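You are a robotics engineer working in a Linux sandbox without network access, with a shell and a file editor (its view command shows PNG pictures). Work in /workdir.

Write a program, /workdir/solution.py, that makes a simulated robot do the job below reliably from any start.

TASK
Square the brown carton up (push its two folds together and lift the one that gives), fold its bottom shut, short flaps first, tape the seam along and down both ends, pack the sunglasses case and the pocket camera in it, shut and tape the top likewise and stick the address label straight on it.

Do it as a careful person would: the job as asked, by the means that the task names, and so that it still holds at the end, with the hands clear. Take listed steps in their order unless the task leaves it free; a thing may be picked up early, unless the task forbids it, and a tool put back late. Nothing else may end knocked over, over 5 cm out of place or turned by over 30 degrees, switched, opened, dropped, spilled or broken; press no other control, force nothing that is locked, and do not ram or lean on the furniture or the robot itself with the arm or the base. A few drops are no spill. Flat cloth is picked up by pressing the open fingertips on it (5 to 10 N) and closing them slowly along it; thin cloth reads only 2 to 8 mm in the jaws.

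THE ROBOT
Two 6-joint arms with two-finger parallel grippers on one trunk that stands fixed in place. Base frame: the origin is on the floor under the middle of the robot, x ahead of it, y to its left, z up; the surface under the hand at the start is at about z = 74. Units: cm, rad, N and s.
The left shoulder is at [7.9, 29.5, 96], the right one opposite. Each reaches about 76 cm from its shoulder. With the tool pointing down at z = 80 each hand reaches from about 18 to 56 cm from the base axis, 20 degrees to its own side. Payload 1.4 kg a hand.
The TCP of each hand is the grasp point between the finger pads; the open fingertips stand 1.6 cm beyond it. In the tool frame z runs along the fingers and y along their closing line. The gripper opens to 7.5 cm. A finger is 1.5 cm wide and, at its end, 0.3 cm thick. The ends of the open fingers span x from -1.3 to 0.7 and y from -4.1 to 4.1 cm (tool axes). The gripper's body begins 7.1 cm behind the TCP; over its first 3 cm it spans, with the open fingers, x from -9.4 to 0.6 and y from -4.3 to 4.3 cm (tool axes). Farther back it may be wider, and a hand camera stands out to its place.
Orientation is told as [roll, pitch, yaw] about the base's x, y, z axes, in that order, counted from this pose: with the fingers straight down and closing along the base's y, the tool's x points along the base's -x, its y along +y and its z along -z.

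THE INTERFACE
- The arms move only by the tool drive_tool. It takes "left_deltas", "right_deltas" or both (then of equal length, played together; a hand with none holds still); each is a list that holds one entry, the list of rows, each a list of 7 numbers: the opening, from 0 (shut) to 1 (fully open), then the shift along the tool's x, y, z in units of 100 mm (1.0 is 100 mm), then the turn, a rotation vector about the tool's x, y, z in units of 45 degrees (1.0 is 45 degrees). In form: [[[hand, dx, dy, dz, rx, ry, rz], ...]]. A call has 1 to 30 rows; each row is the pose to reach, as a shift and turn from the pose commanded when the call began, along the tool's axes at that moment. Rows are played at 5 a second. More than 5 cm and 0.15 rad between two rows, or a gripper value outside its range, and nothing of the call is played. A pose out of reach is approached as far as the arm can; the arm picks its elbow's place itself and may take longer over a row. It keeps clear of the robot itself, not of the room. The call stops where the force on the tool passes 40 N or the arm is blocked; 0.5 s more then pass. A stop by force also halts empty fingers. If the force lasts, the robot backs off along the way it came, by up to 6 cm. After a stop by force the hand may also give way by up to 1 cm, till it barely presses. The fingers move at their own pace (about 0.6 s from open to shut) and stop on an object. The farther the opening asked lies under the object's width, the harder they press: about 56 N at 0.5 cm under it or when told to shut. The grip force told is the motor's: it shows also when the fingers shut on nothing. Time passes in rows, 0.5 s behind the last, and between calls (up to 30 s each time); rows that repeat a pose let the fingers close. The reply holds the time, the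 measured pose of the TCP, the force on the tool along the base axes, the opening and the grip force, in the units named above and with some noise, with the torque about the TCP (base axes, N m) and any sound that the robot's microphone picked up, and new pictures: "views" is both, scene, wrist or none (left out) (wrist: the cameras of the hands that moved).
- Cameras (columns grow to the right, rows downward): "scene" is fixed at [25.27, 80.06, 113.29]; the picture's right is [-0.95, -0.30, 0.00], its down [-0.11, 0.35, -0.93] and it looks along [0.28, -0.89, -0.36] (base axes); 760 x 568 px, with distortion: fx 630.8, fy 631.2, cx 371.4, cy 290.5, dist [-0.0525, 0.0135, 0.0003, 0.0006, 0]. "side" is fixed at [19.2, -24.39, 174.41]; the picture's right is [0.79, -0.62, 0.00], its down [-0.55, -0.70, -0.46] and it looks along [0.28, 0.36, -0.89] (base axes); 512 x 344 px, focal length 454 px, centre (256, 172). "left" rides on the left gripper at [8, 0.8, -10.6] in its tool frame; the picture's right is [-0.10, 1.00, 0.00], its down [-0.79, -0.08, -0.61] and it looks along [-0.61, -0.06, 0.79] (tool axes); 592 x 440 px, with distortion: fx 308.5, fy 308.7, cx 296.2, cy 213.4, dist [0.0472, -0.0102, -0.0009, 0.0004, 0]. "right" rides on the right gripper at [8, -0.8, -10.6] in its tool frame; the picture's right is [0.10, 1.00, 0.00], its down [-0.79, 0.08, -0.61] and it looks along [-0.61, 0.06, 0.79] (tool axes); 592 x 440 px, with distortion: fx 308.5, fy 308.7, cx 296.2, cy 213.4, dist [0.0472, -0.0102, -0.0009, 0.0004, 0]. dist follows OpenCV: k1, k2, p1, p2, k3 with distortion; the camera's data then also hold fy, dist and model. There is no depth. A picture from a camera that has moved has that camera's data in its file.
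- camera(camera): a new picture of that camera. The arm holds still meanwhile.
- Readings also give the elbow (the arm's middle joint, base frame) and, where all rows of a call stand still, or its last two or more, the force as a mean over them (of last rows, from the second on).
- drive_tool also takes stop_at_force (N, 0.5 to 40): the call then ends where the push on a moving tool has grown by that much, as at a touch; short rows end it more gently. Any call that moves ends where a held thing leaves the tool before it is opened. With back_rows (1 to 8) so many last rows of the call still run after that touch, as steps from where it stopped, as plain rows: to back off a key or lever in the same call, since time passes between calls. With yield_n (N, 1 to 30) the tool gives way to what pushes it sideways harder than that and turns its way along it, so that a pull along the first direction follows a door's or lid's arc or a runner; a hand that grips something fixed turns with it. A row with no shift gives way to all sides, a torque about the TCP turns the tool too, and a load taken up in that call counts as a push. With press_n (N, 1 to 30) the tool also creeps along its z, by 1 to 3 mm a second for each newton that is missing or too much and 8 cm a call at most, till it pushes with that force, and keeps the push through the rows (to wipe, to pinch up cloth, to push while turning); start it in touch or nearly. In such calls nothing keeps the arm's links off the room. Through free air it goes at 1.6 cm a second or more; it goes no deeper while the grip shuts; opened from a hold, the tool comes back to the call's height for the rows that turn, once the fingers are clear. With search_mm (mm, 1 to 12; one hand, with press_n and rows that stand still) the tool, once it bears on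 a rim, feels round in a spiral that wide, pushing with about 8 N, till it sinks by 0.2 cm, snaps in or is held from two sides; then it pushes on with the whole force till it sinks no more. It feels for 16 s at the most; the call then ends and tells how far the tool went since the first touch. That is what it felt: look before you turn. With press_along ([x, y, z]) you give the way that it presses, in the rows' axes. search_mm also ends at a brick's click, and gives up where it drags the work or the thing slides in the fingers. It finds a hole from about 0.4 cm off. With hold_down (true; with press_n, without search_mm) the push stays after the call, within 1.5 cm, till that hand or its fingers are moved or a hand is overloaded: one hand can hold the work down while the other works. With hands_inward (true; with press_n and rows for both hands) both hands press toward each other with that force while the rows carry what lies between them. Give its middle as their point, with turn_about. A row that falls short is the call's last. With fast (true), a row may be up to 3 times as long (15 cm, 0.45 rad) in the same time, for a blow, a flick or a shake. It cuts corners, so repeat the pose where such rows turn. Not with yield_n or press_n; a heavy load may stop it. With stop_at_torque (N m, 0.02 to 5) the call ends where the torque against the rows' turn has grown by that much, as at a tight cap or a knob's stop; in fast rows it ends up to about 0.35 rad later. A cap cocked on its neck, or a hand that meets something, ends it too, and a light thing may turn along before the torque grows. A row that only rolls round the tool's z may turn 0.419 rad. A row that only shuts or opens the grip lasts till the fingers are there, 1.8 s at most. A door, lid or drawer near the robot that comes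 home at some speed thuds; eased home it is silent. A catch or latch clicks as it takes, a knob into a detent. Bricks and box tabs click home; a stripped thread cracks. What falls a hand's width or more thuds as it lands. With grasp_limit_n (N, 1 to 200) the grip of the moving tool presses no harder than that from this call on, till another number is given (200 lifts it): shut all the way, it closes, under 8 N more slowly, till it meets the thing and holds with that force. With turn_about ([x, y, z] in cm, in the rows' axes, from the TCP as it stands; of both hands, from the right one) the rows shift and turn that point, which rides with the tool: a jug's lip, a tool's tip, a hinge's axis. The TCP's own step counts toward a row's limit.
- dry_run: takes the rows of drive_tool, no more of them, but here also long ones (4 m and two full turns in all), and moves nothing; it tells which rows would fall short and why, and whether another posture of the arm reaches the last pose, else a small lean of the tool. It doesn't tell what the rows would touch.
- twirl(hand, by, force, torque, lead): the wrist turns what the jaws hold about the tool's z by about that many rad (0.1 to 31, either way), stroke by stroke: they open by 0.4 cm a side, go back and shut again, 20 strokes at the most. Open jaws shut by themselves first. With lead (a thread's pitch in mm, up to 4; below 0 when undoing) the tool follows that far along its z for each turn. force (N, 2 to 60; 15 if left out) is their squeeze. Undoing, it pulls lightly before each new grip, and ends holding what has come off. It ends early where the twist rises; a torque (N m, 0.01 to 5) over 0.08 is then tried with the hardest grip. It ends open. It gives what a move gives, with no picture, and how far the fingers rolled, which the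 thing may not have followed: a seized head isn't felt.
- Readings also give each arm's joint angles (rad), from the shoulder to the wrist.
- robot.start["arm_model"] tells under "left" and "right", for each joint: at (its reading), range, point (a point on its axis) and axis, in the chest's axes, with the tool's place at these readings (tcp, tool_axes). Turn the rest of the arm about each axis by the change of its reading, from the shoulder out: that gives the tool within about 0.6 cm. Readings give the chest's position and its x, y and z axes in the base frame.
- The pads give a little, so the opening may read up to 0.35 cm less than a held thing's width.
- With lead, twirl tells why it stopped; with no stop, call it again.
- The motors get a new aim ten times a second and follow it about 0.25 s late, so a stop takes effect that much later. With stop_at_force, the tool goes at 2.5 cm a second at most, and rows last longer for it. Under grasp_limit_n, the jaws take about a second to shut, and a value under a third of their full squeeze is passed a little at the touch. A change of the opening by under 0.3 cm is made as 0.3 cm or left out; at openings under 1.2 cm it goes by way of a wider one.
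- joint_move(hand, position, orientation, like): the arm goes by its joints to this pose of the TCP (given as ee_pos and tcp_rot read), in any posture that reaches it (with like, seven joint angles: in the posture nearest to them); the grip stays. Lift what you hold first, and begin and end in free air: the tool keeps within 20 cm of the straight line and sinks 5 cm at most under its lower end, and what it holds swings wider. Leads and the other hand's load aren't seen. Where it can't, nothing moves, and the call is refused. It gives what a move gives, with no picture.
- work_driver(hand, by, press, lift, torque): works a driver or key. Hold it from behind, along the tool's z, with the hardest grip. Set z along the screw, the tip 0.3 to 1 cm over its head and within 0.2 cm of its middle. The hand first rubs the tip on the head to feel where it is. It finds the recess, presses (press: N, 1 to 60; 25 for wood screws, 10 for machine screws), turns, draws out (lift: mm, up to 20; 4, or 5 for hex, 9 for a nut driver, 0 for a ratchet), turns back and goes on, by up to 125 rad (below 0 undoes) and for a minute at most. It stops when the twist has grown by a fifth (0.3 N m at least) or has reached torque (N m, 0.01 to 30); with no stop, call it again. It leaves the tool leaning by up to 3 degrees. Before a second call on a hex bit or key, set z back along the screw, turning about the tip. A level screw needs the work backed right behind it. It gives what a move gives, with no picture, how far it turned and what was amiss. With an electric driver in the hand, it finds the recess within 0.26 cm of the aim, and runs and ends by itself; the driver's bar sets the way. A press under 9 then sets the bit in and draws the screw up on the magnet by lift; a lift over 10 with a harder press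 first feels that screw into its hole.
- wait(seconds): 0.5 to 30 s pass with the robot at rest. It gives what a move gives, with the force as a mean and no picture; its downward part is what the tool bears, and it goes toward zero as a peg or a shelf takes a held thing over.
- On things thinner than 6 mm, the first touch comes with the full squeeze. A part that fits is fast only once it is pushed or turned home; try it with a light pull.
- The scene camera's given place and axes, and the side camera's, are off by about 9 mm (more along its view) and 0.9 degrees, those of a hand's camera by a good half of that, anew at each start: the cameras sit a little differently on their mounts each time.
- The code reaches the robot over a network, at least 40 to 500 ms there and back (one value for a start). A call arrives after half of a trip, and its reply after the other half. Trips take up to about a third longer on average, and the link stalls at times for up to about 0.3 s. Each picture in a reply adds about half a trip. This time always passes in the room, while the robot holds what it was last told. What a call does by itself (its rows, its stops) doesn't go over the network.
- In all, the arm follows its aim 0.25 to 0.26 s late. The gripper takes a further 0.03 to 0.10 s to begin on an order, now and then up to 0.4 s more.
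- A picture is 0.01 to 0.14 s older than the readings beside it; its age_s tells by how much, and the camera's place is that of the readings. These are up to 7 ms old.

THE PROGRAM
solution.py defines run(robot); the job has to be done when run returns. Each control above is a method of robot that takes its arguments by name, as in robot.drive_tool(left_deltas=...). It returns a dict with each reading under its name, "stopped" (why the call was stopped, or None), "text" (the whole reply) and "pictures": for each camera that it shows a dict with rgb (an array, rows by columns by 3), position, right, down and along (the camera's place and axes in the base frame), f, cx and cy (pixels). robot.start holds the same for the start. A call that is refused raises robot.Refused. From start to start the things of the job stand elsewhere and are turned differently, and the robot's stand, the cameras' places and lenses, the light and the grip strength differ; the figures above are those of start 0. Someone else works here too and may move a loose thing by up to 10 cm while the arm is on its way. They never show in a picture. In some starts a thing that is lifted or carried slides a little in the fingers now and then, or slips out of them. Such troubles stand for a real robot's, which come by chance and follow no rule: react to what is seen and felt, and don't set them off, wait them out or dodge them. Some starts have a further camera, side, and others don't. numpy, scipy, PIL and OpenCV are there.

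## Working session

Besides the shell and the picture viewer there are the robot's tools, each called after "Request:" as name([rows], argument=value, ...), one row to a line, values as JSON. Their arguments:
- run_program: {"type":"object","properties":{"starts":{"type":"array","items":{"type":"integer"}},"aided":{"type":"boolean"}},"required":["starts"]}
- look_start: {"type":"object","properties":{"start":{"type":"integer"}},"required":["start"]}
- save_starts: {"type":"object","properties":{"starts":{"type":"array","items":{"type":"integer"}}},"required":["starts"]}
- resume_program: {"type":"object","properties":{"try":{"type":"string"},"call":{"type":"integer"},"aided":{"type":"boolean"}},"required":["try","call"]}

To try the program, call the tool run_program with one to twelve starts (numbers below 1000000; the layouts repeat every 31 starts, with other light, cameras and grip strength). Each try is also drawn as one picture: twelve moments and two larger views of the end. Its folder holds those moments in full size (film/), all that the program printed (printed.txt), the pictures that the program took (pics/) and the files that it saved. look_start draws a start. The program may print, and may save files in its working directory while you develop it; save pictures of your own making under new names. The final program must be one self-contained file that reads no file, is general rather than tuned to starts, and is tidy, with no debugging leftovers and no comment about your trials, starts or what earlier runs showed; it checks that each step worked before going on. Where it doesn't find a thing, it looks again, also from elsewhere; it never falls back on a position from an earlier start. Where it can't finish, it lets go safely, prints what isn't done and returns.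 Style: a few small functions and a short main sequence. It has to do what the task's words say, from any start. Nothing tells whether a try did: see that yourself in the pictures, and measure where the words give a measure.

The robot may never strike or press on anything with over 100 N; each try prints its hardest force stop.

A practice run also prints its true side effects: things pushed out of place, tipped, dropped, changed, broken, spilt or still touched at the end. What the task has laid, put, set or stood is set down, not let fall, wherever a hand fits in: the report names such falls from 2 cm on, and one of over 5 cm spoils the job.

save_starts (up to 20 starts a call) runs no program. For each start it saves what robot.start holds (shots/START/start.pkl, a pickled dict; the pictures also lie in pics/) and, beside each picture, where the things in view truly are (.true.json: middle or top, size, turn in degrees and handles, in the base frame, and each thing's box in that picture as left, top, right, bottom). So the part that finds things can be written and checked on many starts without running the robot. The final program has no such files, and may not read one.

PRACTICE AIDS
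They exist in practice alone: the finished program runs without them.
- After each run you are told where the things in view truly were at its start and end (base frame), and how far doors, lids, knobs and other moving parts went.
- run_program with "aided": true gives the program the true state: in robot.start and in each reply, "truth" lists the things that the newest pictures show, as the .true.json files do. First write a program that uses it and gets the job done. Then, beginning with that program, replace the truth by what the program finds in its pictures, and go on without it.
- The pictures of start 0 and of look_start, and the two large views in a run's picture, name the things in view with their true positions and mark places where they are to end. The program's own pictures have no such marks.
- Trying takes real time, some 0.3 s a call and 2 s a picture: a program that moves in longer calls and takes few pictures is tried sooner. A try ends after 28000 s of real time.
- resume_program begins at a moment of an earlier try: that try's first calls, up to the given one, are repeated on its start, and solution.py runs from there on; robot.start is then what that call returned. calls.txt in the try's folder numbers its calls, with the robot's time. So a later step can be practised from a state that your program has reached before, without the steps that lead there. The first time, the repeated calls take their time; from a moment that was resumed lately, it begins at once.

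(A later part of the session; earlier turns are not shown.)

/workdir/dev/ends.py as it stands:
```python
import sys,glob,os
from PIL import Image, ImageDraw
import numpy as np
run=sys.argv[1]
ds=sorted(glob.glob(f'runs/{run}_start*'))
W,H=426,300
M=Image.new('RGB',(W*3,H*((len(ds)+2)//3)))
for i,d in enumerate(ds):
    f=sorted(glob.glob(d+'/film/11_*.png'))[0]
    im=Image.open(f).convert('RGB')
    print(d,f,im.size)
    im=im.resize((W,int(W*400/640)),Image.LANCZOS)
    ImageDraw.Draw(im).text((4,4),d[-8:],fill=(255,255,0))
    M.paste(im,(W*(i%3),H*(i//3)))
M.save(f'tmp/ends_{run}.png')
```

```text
truly, at the end (base frame, cm): brown carton middle [45.2, -0.3, 79.2], turned -133.0 degrees; brown carton inside top [39.9, 4.5, 74.8], turned -133.0 degrees; pocket camera middle [42.6, 2.5, 76.4], turned 45.0 degrees; address label middle [41.3, 2.8, 84.5], turned -42.0 degrees; brown carton back top flap middle [37.2, 6.9, 84.3], turned to 90.2 degrees (shut 90.0, open 0.0); brown carton right top flap middle [35.4, -0.3, 83.9], turned to 90.0 degrees (shut 90.0, open 0.0); brown carton back wall middle [34.6, 9.4, 79.2], turned to 90.4 degrees (shut 90.0, open 0.0); brown carton left top flap middle [44.4, 9.4, 83.9], turned to 90.0 degrees (shut 90.0, open 0.0); brown carton right wall middle [32.9, -3.0, 79.2], turned to 89.6 degrees (shut 90.0, open 0.0); brown carton front top flap middle [42.5, 2.1, 84.3], turned to 90.3 degrees (shut 90.0, open 0.0); brown carton left wall middle [46.8, 12.0, 79.2], turned to 89.6 degrees (shut 90.0, open 0.0); brown carton back bottom flap middle [37.2, 6.9, 74.2], turned to 90.0 degrees (shut 90.0, open 0.0); lost property board middle [42.8, -20.3, 74.6], turned -107.0 degrees; brown carton left bottom flap middle [44.4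, 9.4, 74.5], turned to 89.7 degrees (shut 90.0, open 0.0); brown carton front bottom flap middle [42.5, 2.1, 74.2], turned to 90.0 degrees (shut 90.0, open 0.0); label feeder middle [52.3, -23.2, 78.9], turned -107.0 degrees
truly, parts that move: brown carton left bottom flap turns from 90 (shut) to 0 (open) degrees: 0 at the start, 0 to 147.7 on the way, 89.7 at the end; brown carton front bottom flap turns from 90 (shut) to 0 (open) degrees: 0 at the start, 0 to 90.4 on the way, 90 at the end; brown carton left wall turns from 90 (shut) to 0 (open) degrees: 2 at the start, 2 to 135 on the way, 89.6 at the end; brown carton right bottom flap turns from 90 (shut) to 0 (open) degrees: -0 at the start, -0 to 148 on the way, 89.7 at the end; brown carton back bottom flap turns from 90 (shut) to 0 (open) degrees: 0 at the start, -5.6 to 90.3 on the way, 90 at the end; brown carton back wall turns from 90 (shut) to 0 (open) degrees: 178 at the start, 45 to 178 on the way, 90.4 at the end; brown carton right wall turns from 90 (shut) to 0 (open) degrees: 2 at the start, 2 to 135 on the way, 89.6 at the end; brown carton left top flap turns from 90 (shut) to 0 (open) degrees: 0 at the start, 0 to 138.2 on the way, 90 at the end
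The carton is packed, taped and labelled.

start 431: the program ran to its end; ended at 1605 s after 949 calls; force stops 0; side effects: none; picture: runs/109_start431/film.png
truly, at the start (base frame, cm): brown carton middle [44.3, 16.4, 74.2], turned -90.0 degrees; sunglasses case middle [37.7, -19.9, 77.1], turned -93.0 degrees; brown carton inside top [39.9, 16.4, 81.3], turned -90.0 degrees; pocket camera middle [29.4, -19.5, 76.9], turned -93.0 degrees; address label middle [49.4, -20.5, 82.7], turned -93.0 degrees; brown carton left bottom flap middle [36.1, 19.3, 74.8], turned to 0.0 degrees (shut 90.0, open 0.0); brown carton front bottom flap middle [35.7, 16.3, 74.2], turned to 0.0 degrees (shut 90.0, open 0.0); brown carton right bottom flap middle [36.2, -0.7, 74.4], turned to -0.0 degrees (shut 90.0, open 0.0); brown carton back bottom flap middle [35.8, 2.3, 75.1], turned to 0.0 degrees (shut 90.0, open 0.0); lost property board middle [42.1, -20.1, 74.6], turned -93.0 degrees; brown carton left wall middle [44.3, 19.4, 74.8], turned to 2.0 degrees (shut 90.0, open 0.0); brown carton right wall middle [44.5, -0.6, 74.4], turned to 2.0 degrees (shut 90.0, open 0.0); label feeder middle [52.0, -20.6, 78.9], turned -93.0 degrees; brown carton back wall middle [44.4, 2.4, 75.1], turned to 178.0 degrees (shut 90.0, open 0.0); brown carton left top flap middle [52.6, 19.5, 74.8], turned to 0.0 degrees (shut 90.0, open 0.0); blue tape gun middle [38.9, 37.4, 78.1], turned 4.0 degrees
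truly, at the end (base frame, cm): brown carton middle [44.5, -0.6, 79.2], turned -130.0 degrees; sunglasses case middle [36.8, 6.7, 76.6], turned 43.0 degrees; brown carton inside top [39.0, 4.1, 74.8], turned -130.0 degrees; pocket camera middle [42.3, 2.8, 76.4], turned 49.0 degrees; address label middle [40.6, 2.4, 84.5], turned -40.0 degrees; brown carton back top flap middle [36.2, 6.4, 84.3], turned to 90.2 degrees (shut 90.0, open 0.0); brown carton right top flap middle [34.7, -1.0, 83.9], turned to 90.0 degrees (shut 90.0, open 0.0); brown carton back wall middle [33.5, 8.7, 79.2], turned to 90.3 degrees (shut 90.0, open 0.0); brown carton left top flap middle [43.3, 9.1, 83.9], turned to 90.0 degrees (shut 90.0, open 0.0); brown carton right wall middle [32.4, -3.7, 79.2], turned to 89.7 degrees (shut 90.0, open 0.0); brown carton front top flap middle [41.8, 1.7, 84.3], turned to 90.3 degrees (shut 90.0, open 0.0); brown carton left wall middle [45.6, 11.8, 79.2], turned to 89.7 degrees (shut 90.0, open 0.0); brown carton back bottom flap middle [36.2, 6.4, 74.2], turned to 90.0 degrees (shut 90.0, open 0.0); lost property board middle [42.1, -20.1, 74.6], turned -93.0 degrees; brown carton left bottom flap middle [43.3, 9.1, 74.5], turned to 89.7 degrees (shut 90.0, open 0.0); blue tape gun middle [38.5, 37.4, 78.1], turned 4.0 degrees
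truly, parts that move: brown carton left bottom flap turns from 90 (shut) to 0 (open) degrees: 0 at the start, 0 to 147.4 on the way, 89.7 at the end; brown carton front bottom flap turns from 90 (shut) to 0 (open) degrees: 0 at the start, 0 to 90.4 on the way, 90 at the end; brown carton right bottom flap turns from 90 (shut) to 0 (open) degrees: -0 at the start, -0 to 148 on the way, 89.7 at the end; brown carton back bottom flap turns from 90 (shut) to 0 (open) degrees: 0 at the start, -13.2 to 90.3 on the way, 90 at the end; brown carton left wall turns from 90 (shut) to 0 (open) degrees: 2 at the start, 2 to 135 on the way, 89.7 at the end; brown carton right wall turns from 90 (shut) to 0 (open) degrees: 2 at the start, 2 to 135 on the way, 89.7 at the end; brown carton back wall turns from 90 (shut) to 0 (open) degrees: 178 at the start, 45 to 178 on the way, 90.3 at the end; brown carton left top flap turns from 90 (shut) to 0 (open) degrees: 0 at the start, 0 to 138.2 on the way, 90 at the end
The carton is packed, taped and labelled.

start 432: the program ran to its end; ended at 1574 s after 970 calls; force stops 0; side effects: none; picture: runs/109_start432/film.png
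truly, at the start (base frame, cm): brown carton middle [38.1, 20.6, 74.2], turned -58.0 degrees; sunglasses case middle [37.4, -23.5, 77.1], turned -75.0 degrees; brown carton inside top [34.3, 18.3, 81.3], turned -58.0 degrees; pocket camera middle [29.4, -25.6, 76.9], turned -75.0 degrees; address label middle [48.9, -20.5, 82.7], turned -75.0 degrees; lost property board middle [41.8, -22.3, 74.6], turned -75.0 degrees; label feeder middle [51.4, -19.9, 78.9], turned -75.0 degrees; brown carton front bottom flap middle [30.7, 16.1, 74.2], turned to 0.0 degrees (shut 90.0, open 0.0); brown carton left bottom flap middle [29.5, 18.9, 74.8], turned to 0.0 degrees (shut 90.0, open 0.0); brown carton right bottom flap middle [40.0, 1.8, 74.4], turned to -0.0 degrees (shut 90.0, open 0.0); brown carton back bottom flap middle [38.1, 4.2, 75.1], turned to 0.0 degrees (shut 90.0, open 0.0); brown carton left wall middle [36.5, 23.2, 74.8], turned to 2.0 degrees (shut 90.0, open 0.0); brown carton back wall middle [45.4, 8.7, 75.1], turned to 178.0 degrees (shut 90.0, open 0.0); brown carton left top flap middle [43.5, 27.5, 74.8], turned to 0.0 degrees (shut 90.0, open 0.0); brown carton front top flap middle [45.4, 25.2, 74.2], turned to 0.0 degrees (shut 90.0, open 0.0); brown carton back top flap middle [52.8, 13.2, 75.1], turned to 0.0 degrees (shut 90.0, open 0.0)
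truly, at the end (base frame, cm): brown carton middle [44.6, -3.5, 79.2], turned -130.0 degrees; sunglasses case middle [36.2, 3.6, 76.6], turned 50.0 degrees; brown carton inside top [39.1, 1.1, 74.8], turned -130.0 degrees; pocket camera middle [42.2, -1.0, 76.4], turned 49.0 degrees; address label middle [40.9, -0.5, 84.5], turned -39.0 degrees; brown carton right top flap middle [34.8, -4.0, 83.9], turned to 90.0 degrees (shut 90.0, open 0.0); brown carton back top flap middle [36.3, 3.4, 84.3], turned to 90.2 degrees (shut 90.0, open 0.0); brown carton right wall middle [32.5, -6.7, 79.2], turned to 89.6 degrees (shut 90.0, open 0.0); brown carton back wall middle [33.5, 5.7, 79.2], turned to 90.4 degrees (shut 90.0, open 0.0); brown carton left top flap middle [43.3, 6.1, 83.9], turned to 90.0 degrees (shut 90.0, open 0.0); brown carton front top flap middle [41.8, -1.2, 84.3], turned to 90.3 degrees (shut 90.0, open 0.0); brown carton left wall middle [45.6, 8.9, 79.2], turned to 89.6 degrees (shut 90.0, open 0.0); brown carton back bottom flap middle [36.3, 3.4, 74.2], turned to 90.0 degrees (shut 90.0, open 0.0); lost property board middle [41.8, -22.3, 74.6], turned -75.0 degrees; brown carton left bottom flap middle [43.3, 6.1, 74.5], turned to 89.7 degrees (shut 90.0, open 0.0); label feeder middle [51.4, -19.9, 78.9], turned -75.0 degrees
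truly, parts that move: brown carton front bottom flap turns from 90 (shut) to 0 (open) degrees: 0 at the start, 0 to 90.4 on the way, 90 at the end; brown carton left bottom flap turns from 90 (shut) to 0 (open) degrees: 0 at the start, 0 to 147.1 on the way, 89.7 at the end; brown carton right bottom flap turns from 90 (shut) to 0 (open) degrees: -0 at the start, -0 to 148.3 on the way, 89.7 at the end; brown carton back bottom flap turns from 90 (shut) to 0 (open) degrees: 0 at the start, -14.2 to 90.3 on the way, 90 at the end; brown carton left wall turns from 90 (shut) to 0 (open) degrees: 2 at the start, 2 to 135 on the way, 89.6 at the end; brown carton back wall turns from 90 (shut) to 0 (open) degrees: 178 at the start, 45 to 178 on the way, 90.4 at the end; brown carton left top flap turns from 90 (shut) to 0 (open) degrees: 0 at the start, 0 to 138.2 on the way, 90 at the end; brown carton front top flap turns from 90 (shut) to 0 (open) degrees: 0 at the start, -3.6 to 90.3 on the way, 90.3 at the end
The carton is packed, taped and labelled.

start 473: the program ran to its end; ended at 1538 s after 944 calls; force stops 0; side effects: none; picture: runs/109_start473/film.png
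truly, at the start (base frame, cm): brown carton middle [53.0, 26.6, 74.2], turned -109.0 degrees; sunglasses case middle [49.9, -12.2, 77.1], turned -88.0 degrees; brown carton inside top [48.8, 28.0, 81.3], turned -109.0 degrees; pocket camera middle [41.6, -12.4, 76.9], turned -88.0 degrees; address label middle [61.7, -11.8, 82.7], turned -88.0 degrees; brown carton back bottom flap middle [40.3, 16.1, 75.1], turned to 0.0 degrees (shut 90.0, open 0.0); brown carton right bottom flap middle [39.8, 13.1, 74.4], turned to -0.0 degrees (shut 90.0, open 0.0); brown carton front bottom flap middle [44.8, 29.3, 74.2], turned to 0.0 degrees (shut 90.0, open 0.0); brown carton back wall middle [48.5, 13.3, 75.1], turned to 178.0 degrees (shut 90.0, open 0.0); brown carton left bottom flap middle [46.2, 32.1, 74.8], turned to 0.0 degrees (shut 90.0, open 0.0); brown carton left wall middle [54.0, 29.4, 74.8], turned to 2.0 degrees (shut 90.0, open 0.0); brown carton back top flap middle [56.7, 10.5, 75.1], turned to 0.0 degrees (shut 90.0, open 0.0); brown carton right top flap middle [55.4, 7.8, 74.4], turned to -0.0 degrees (shut 90.0, open 0.0); brown carton front top flap middle [61.2, 23.8, 74.2], turned to 0.0 degrees (shut 90.0, open 0.0); brown carton left top flap middle [61.8, 26.8, 74.8], turned to 0.0 degrees (shut 90.0, open 0.0); blue tape gun middle [54.1, 47.2, 78.1], turned -1.0 degrees
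truly, at the end (base frame, cm): brown carton middle [48.6, 6.6, 79.2], turned -135.0 degrees; sunglasses case middle [41.2, 15.0, 76.6], turned 47.0 degrees; brown carton inside top [43.6, 11.7, 74.8], turned -135.0 degrees; pocket camera middle [47.3, 10.4, 76.3], turned 44.0 degrees; address label middle [45.0, 9.9, 84.5], turned -44.0 degrees; brown carton back top flap middle [41.0, 14.2, 84.3], turned to 90.2 degrees (shut 90.0, open 0.0); brown carton right top flap middle [38.8, 7.0, 83.9], turned to 90.0 degrees (shut 90.0, open 0.0); brown carton back wall middle [38.5, 16.8, 79.2], turned to 90.3 degrees (shut 90.0, open 0.0); brown carton right wall middle [36.3, 4.5, 79.2], turned to 89.7 degrees (shut 90.0, open 0.0); brown carton front top flap middle [46.1, 9.1, 84.3], turned to 90.3 degrees (shut 90.0, open 0.0); brown carton left top flap middle [48.3, 16.3, 83.9], turned to 90.0 degrees (shut 90.0, open 0.0); brown carton back bottom flap middle [41.0, 14.2, 74.2], turned to 90.0 degrees (shut 90.0, open 0.0); brown carton left wall middle [50.8, 18.8, 79.2], turned to 89.7 degrees (shut 90.0, open 0.0); brown carton front bottom flap middle [46.1, 9.1, 74.2], turned to 90.0 degrees (shut 90.0, open 0.0); brown carton left bottom flap middle [48.3, 16.3, 74.5], turned to 89.7 degrees (shut 90.0, open 0.0)
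truly, parts that move: brown carton back bottom flap turns from 90 (shut) to 0 (open) degrees: 0 at the start, -13.4 to 90.3 on the way, 90 at the end; brown carton right bottom flap turns from 90 (shut) to 0 (open) degrees: -0 at the start, -0 to 147.4 on the way, 89.7 at the end; brown carton front bottom flap turns from 90 (shut) to 0 (open) degrees: 0 at the start, -0.7 to 90.3 on the way, 90 at the end; brown carton back wall turns from 90 (shut) to 0 (open) degrees: 178 at the start, 45 to 178 on the way, 90.3 at the end; brown carton left bottom flap turns from 90 (shut) to 0 (open) degrees: 0 at the start, 0 to 146.9 on the way, 89.7 at the end; brown carton left wall turns from 90 (shut) to 0 (open) degrees: 2 at the start, 2 to 135 on the way, 89.7 at the end; brown carton back top flap turns from 90 (shut) to 0 (open) degrees: 0 at the start, -10.6 to 90.3 on the way, 90.2 at the end; brown carton right top flap turns from 90 (shut) to 0 (open) degrees: -0 at the start, -0 to 138.3 on the way, 90 at the end
The carton is packed, taped and labelled.
```

```bash
cd /workdir; python3 dev/ends.py 109 >/dev/null; OMP_NUM_THREADS=1 timeout 300 python3 dev/unfold.py 109; dev/pm 109_start430 0.55 5 560-680
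```

```text
16
```

View /workdir/tmp/ends_109.png

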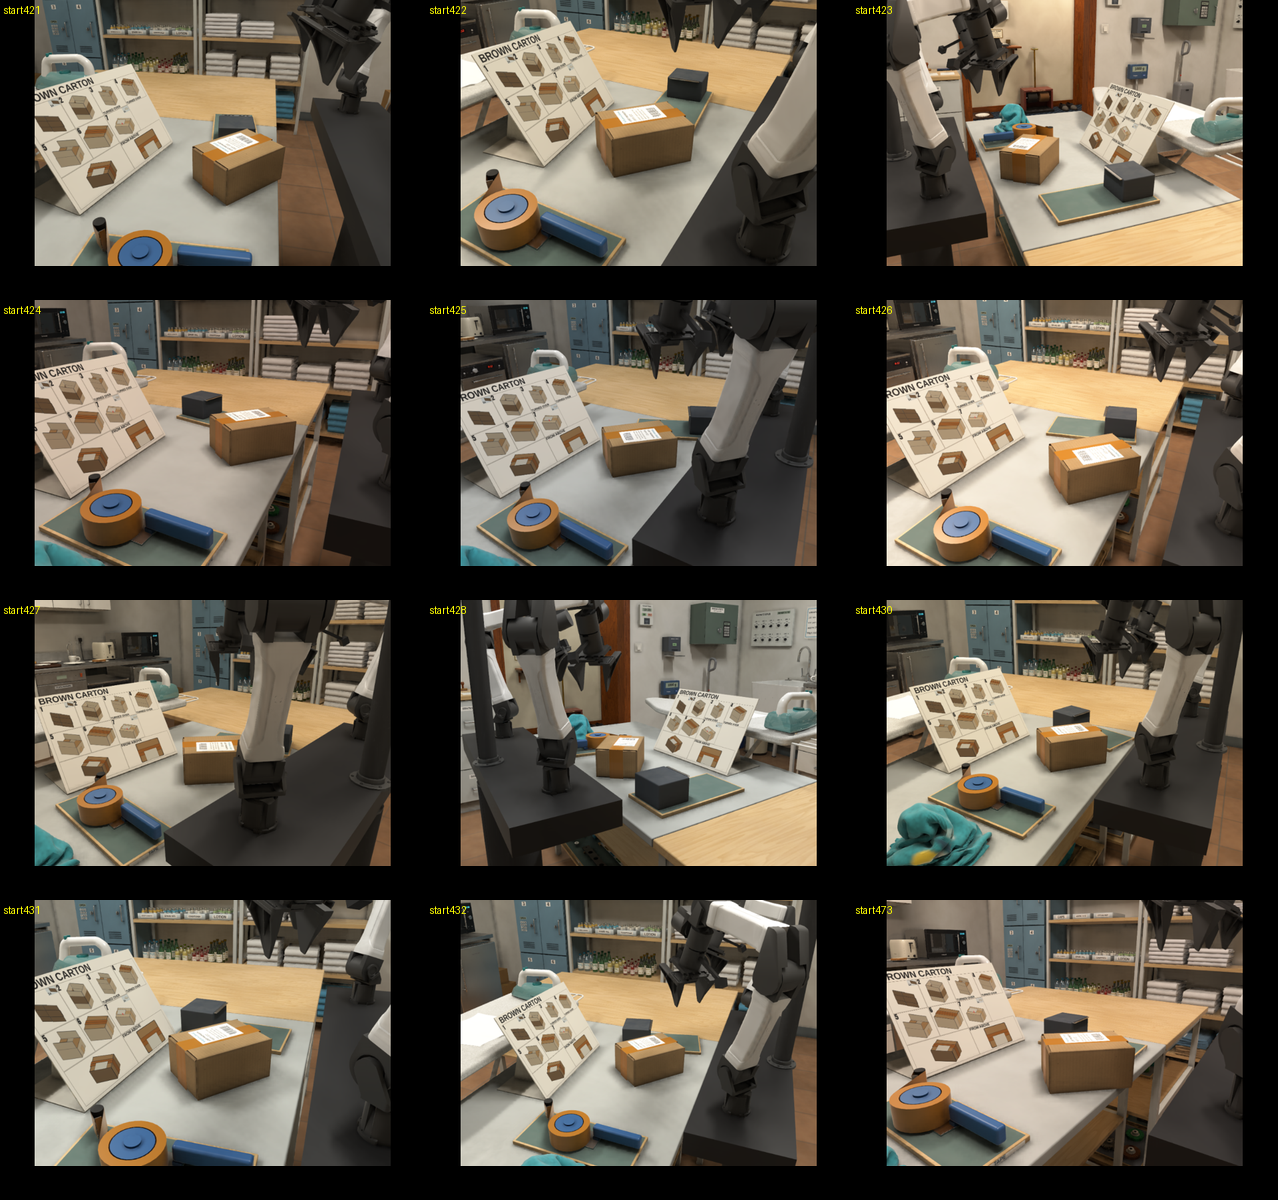

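View /workdir/tmp/unfold_109.png

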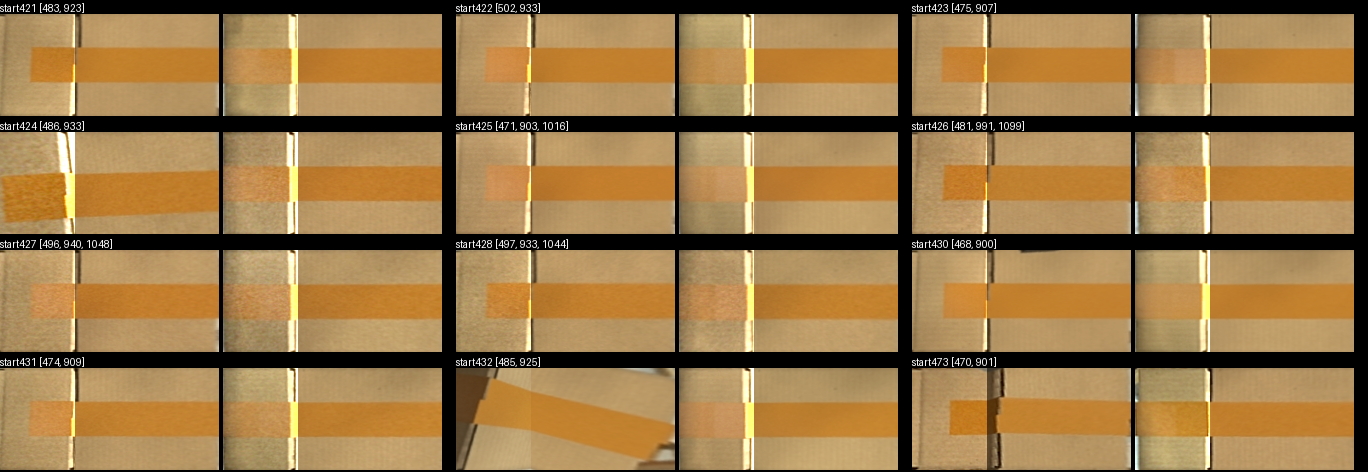

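View /workdir/tmp/m.png

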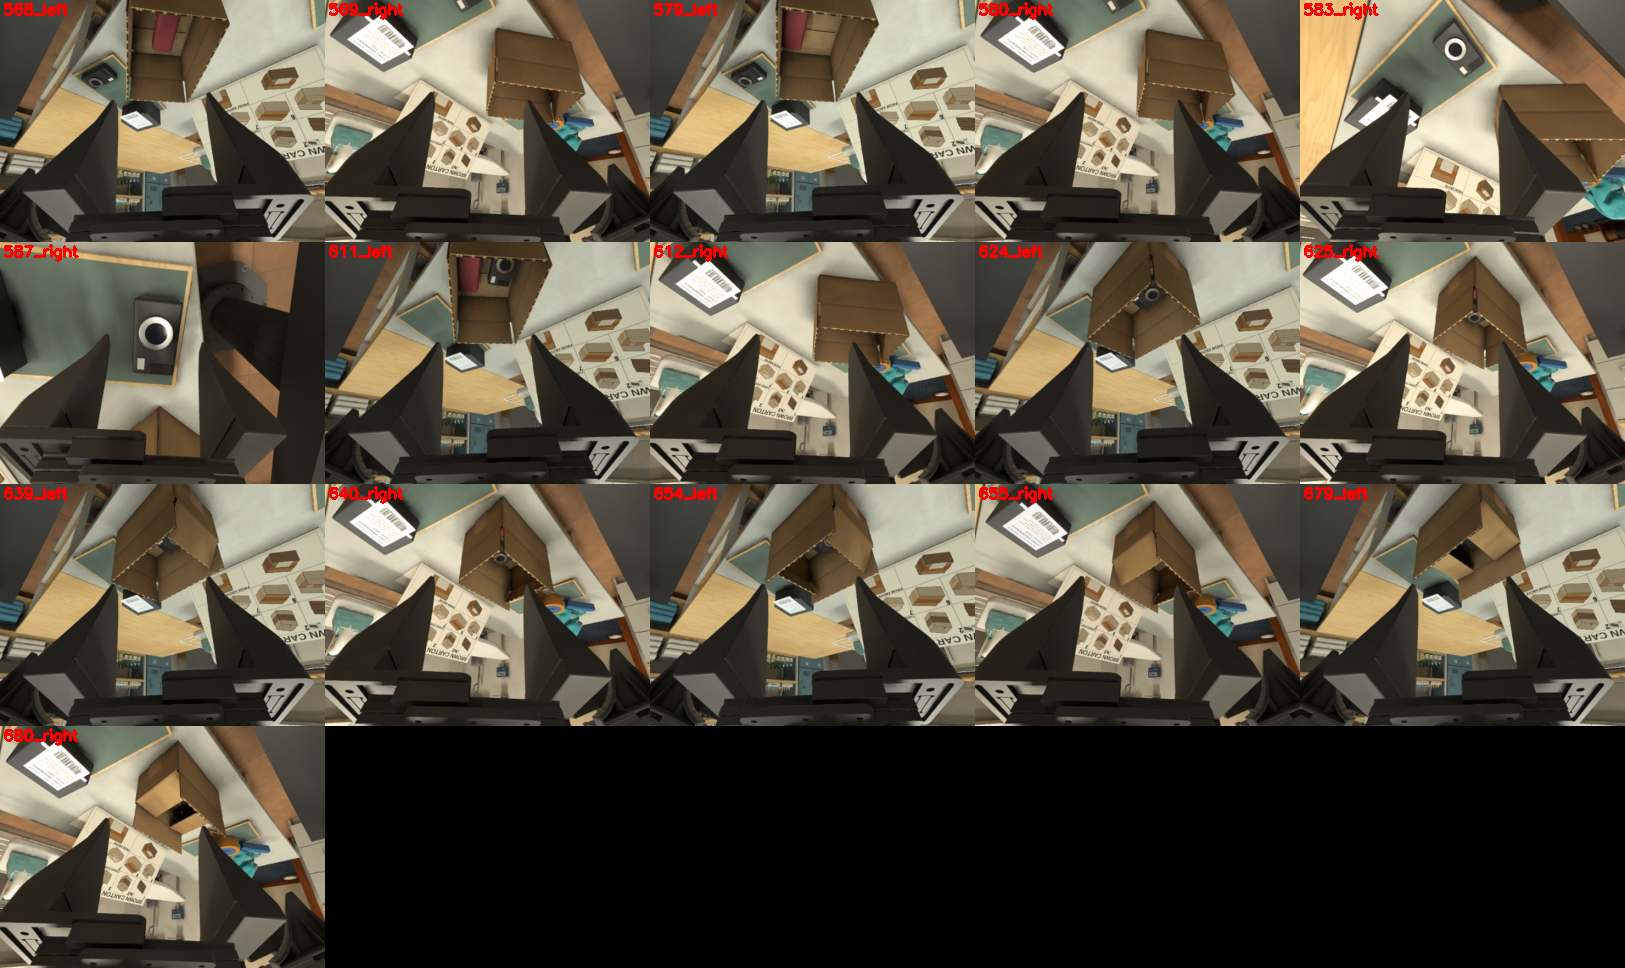

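```bash
cd /workdir; dev/pm 109_start432 0.7 4 480-490 >/dev/null; cp tmp/m.png tmp/a.png; dev/pm 109_start424 0.7 4 481-491 >/dev/null; python3 -c "
import cv2,numpy as np
a,b=cv2.imread('tmp/a.png')[:308],cv2.imread('tmp/m.png')[:308]
cv2.imwrite('tmp/raw_bottoms.png',np.vstack([a,b]))"; cmp solution.py tmp/solution_109.py && cmp solution.py runs/109_start421/solution.py && echo "same as tested"; grep -n "^import\|^from" solution.py; grep -n -i "open(\|pickle\|truth\|imwrite\|\.note(\|\.seen(\|\.snap(\|start [0-9]\|debug" solution.py; grep -n "print(" solution.py
```

```text
same as tested
5:import contextlib
6:import functools
7:import itertools
8:import re
9:from typing import NamedTuple
11:import cv2
12:import numpy as np
13:from scipy.ndimage import map_coordinates
14:from scipy.spatial.transform import Rotation
1039:            print(f"{step.__name__}: {trouble}")
2103:            print("Not done:", ", ".join(left.__name__.replace("_", " ") for left in stages[k:]))
2105:    print("The carton is packed, taped and labelled.")
```

View /workdir/tmp/raw_bottoms.png

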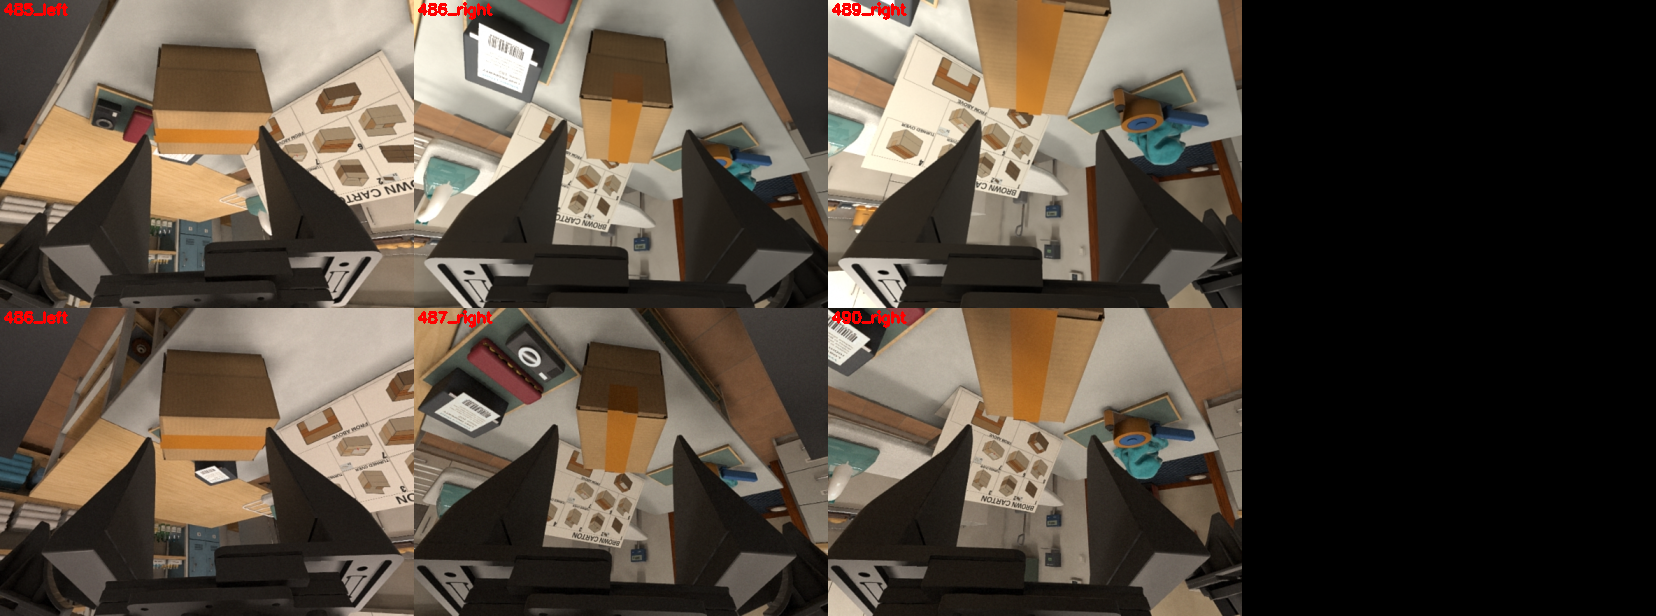

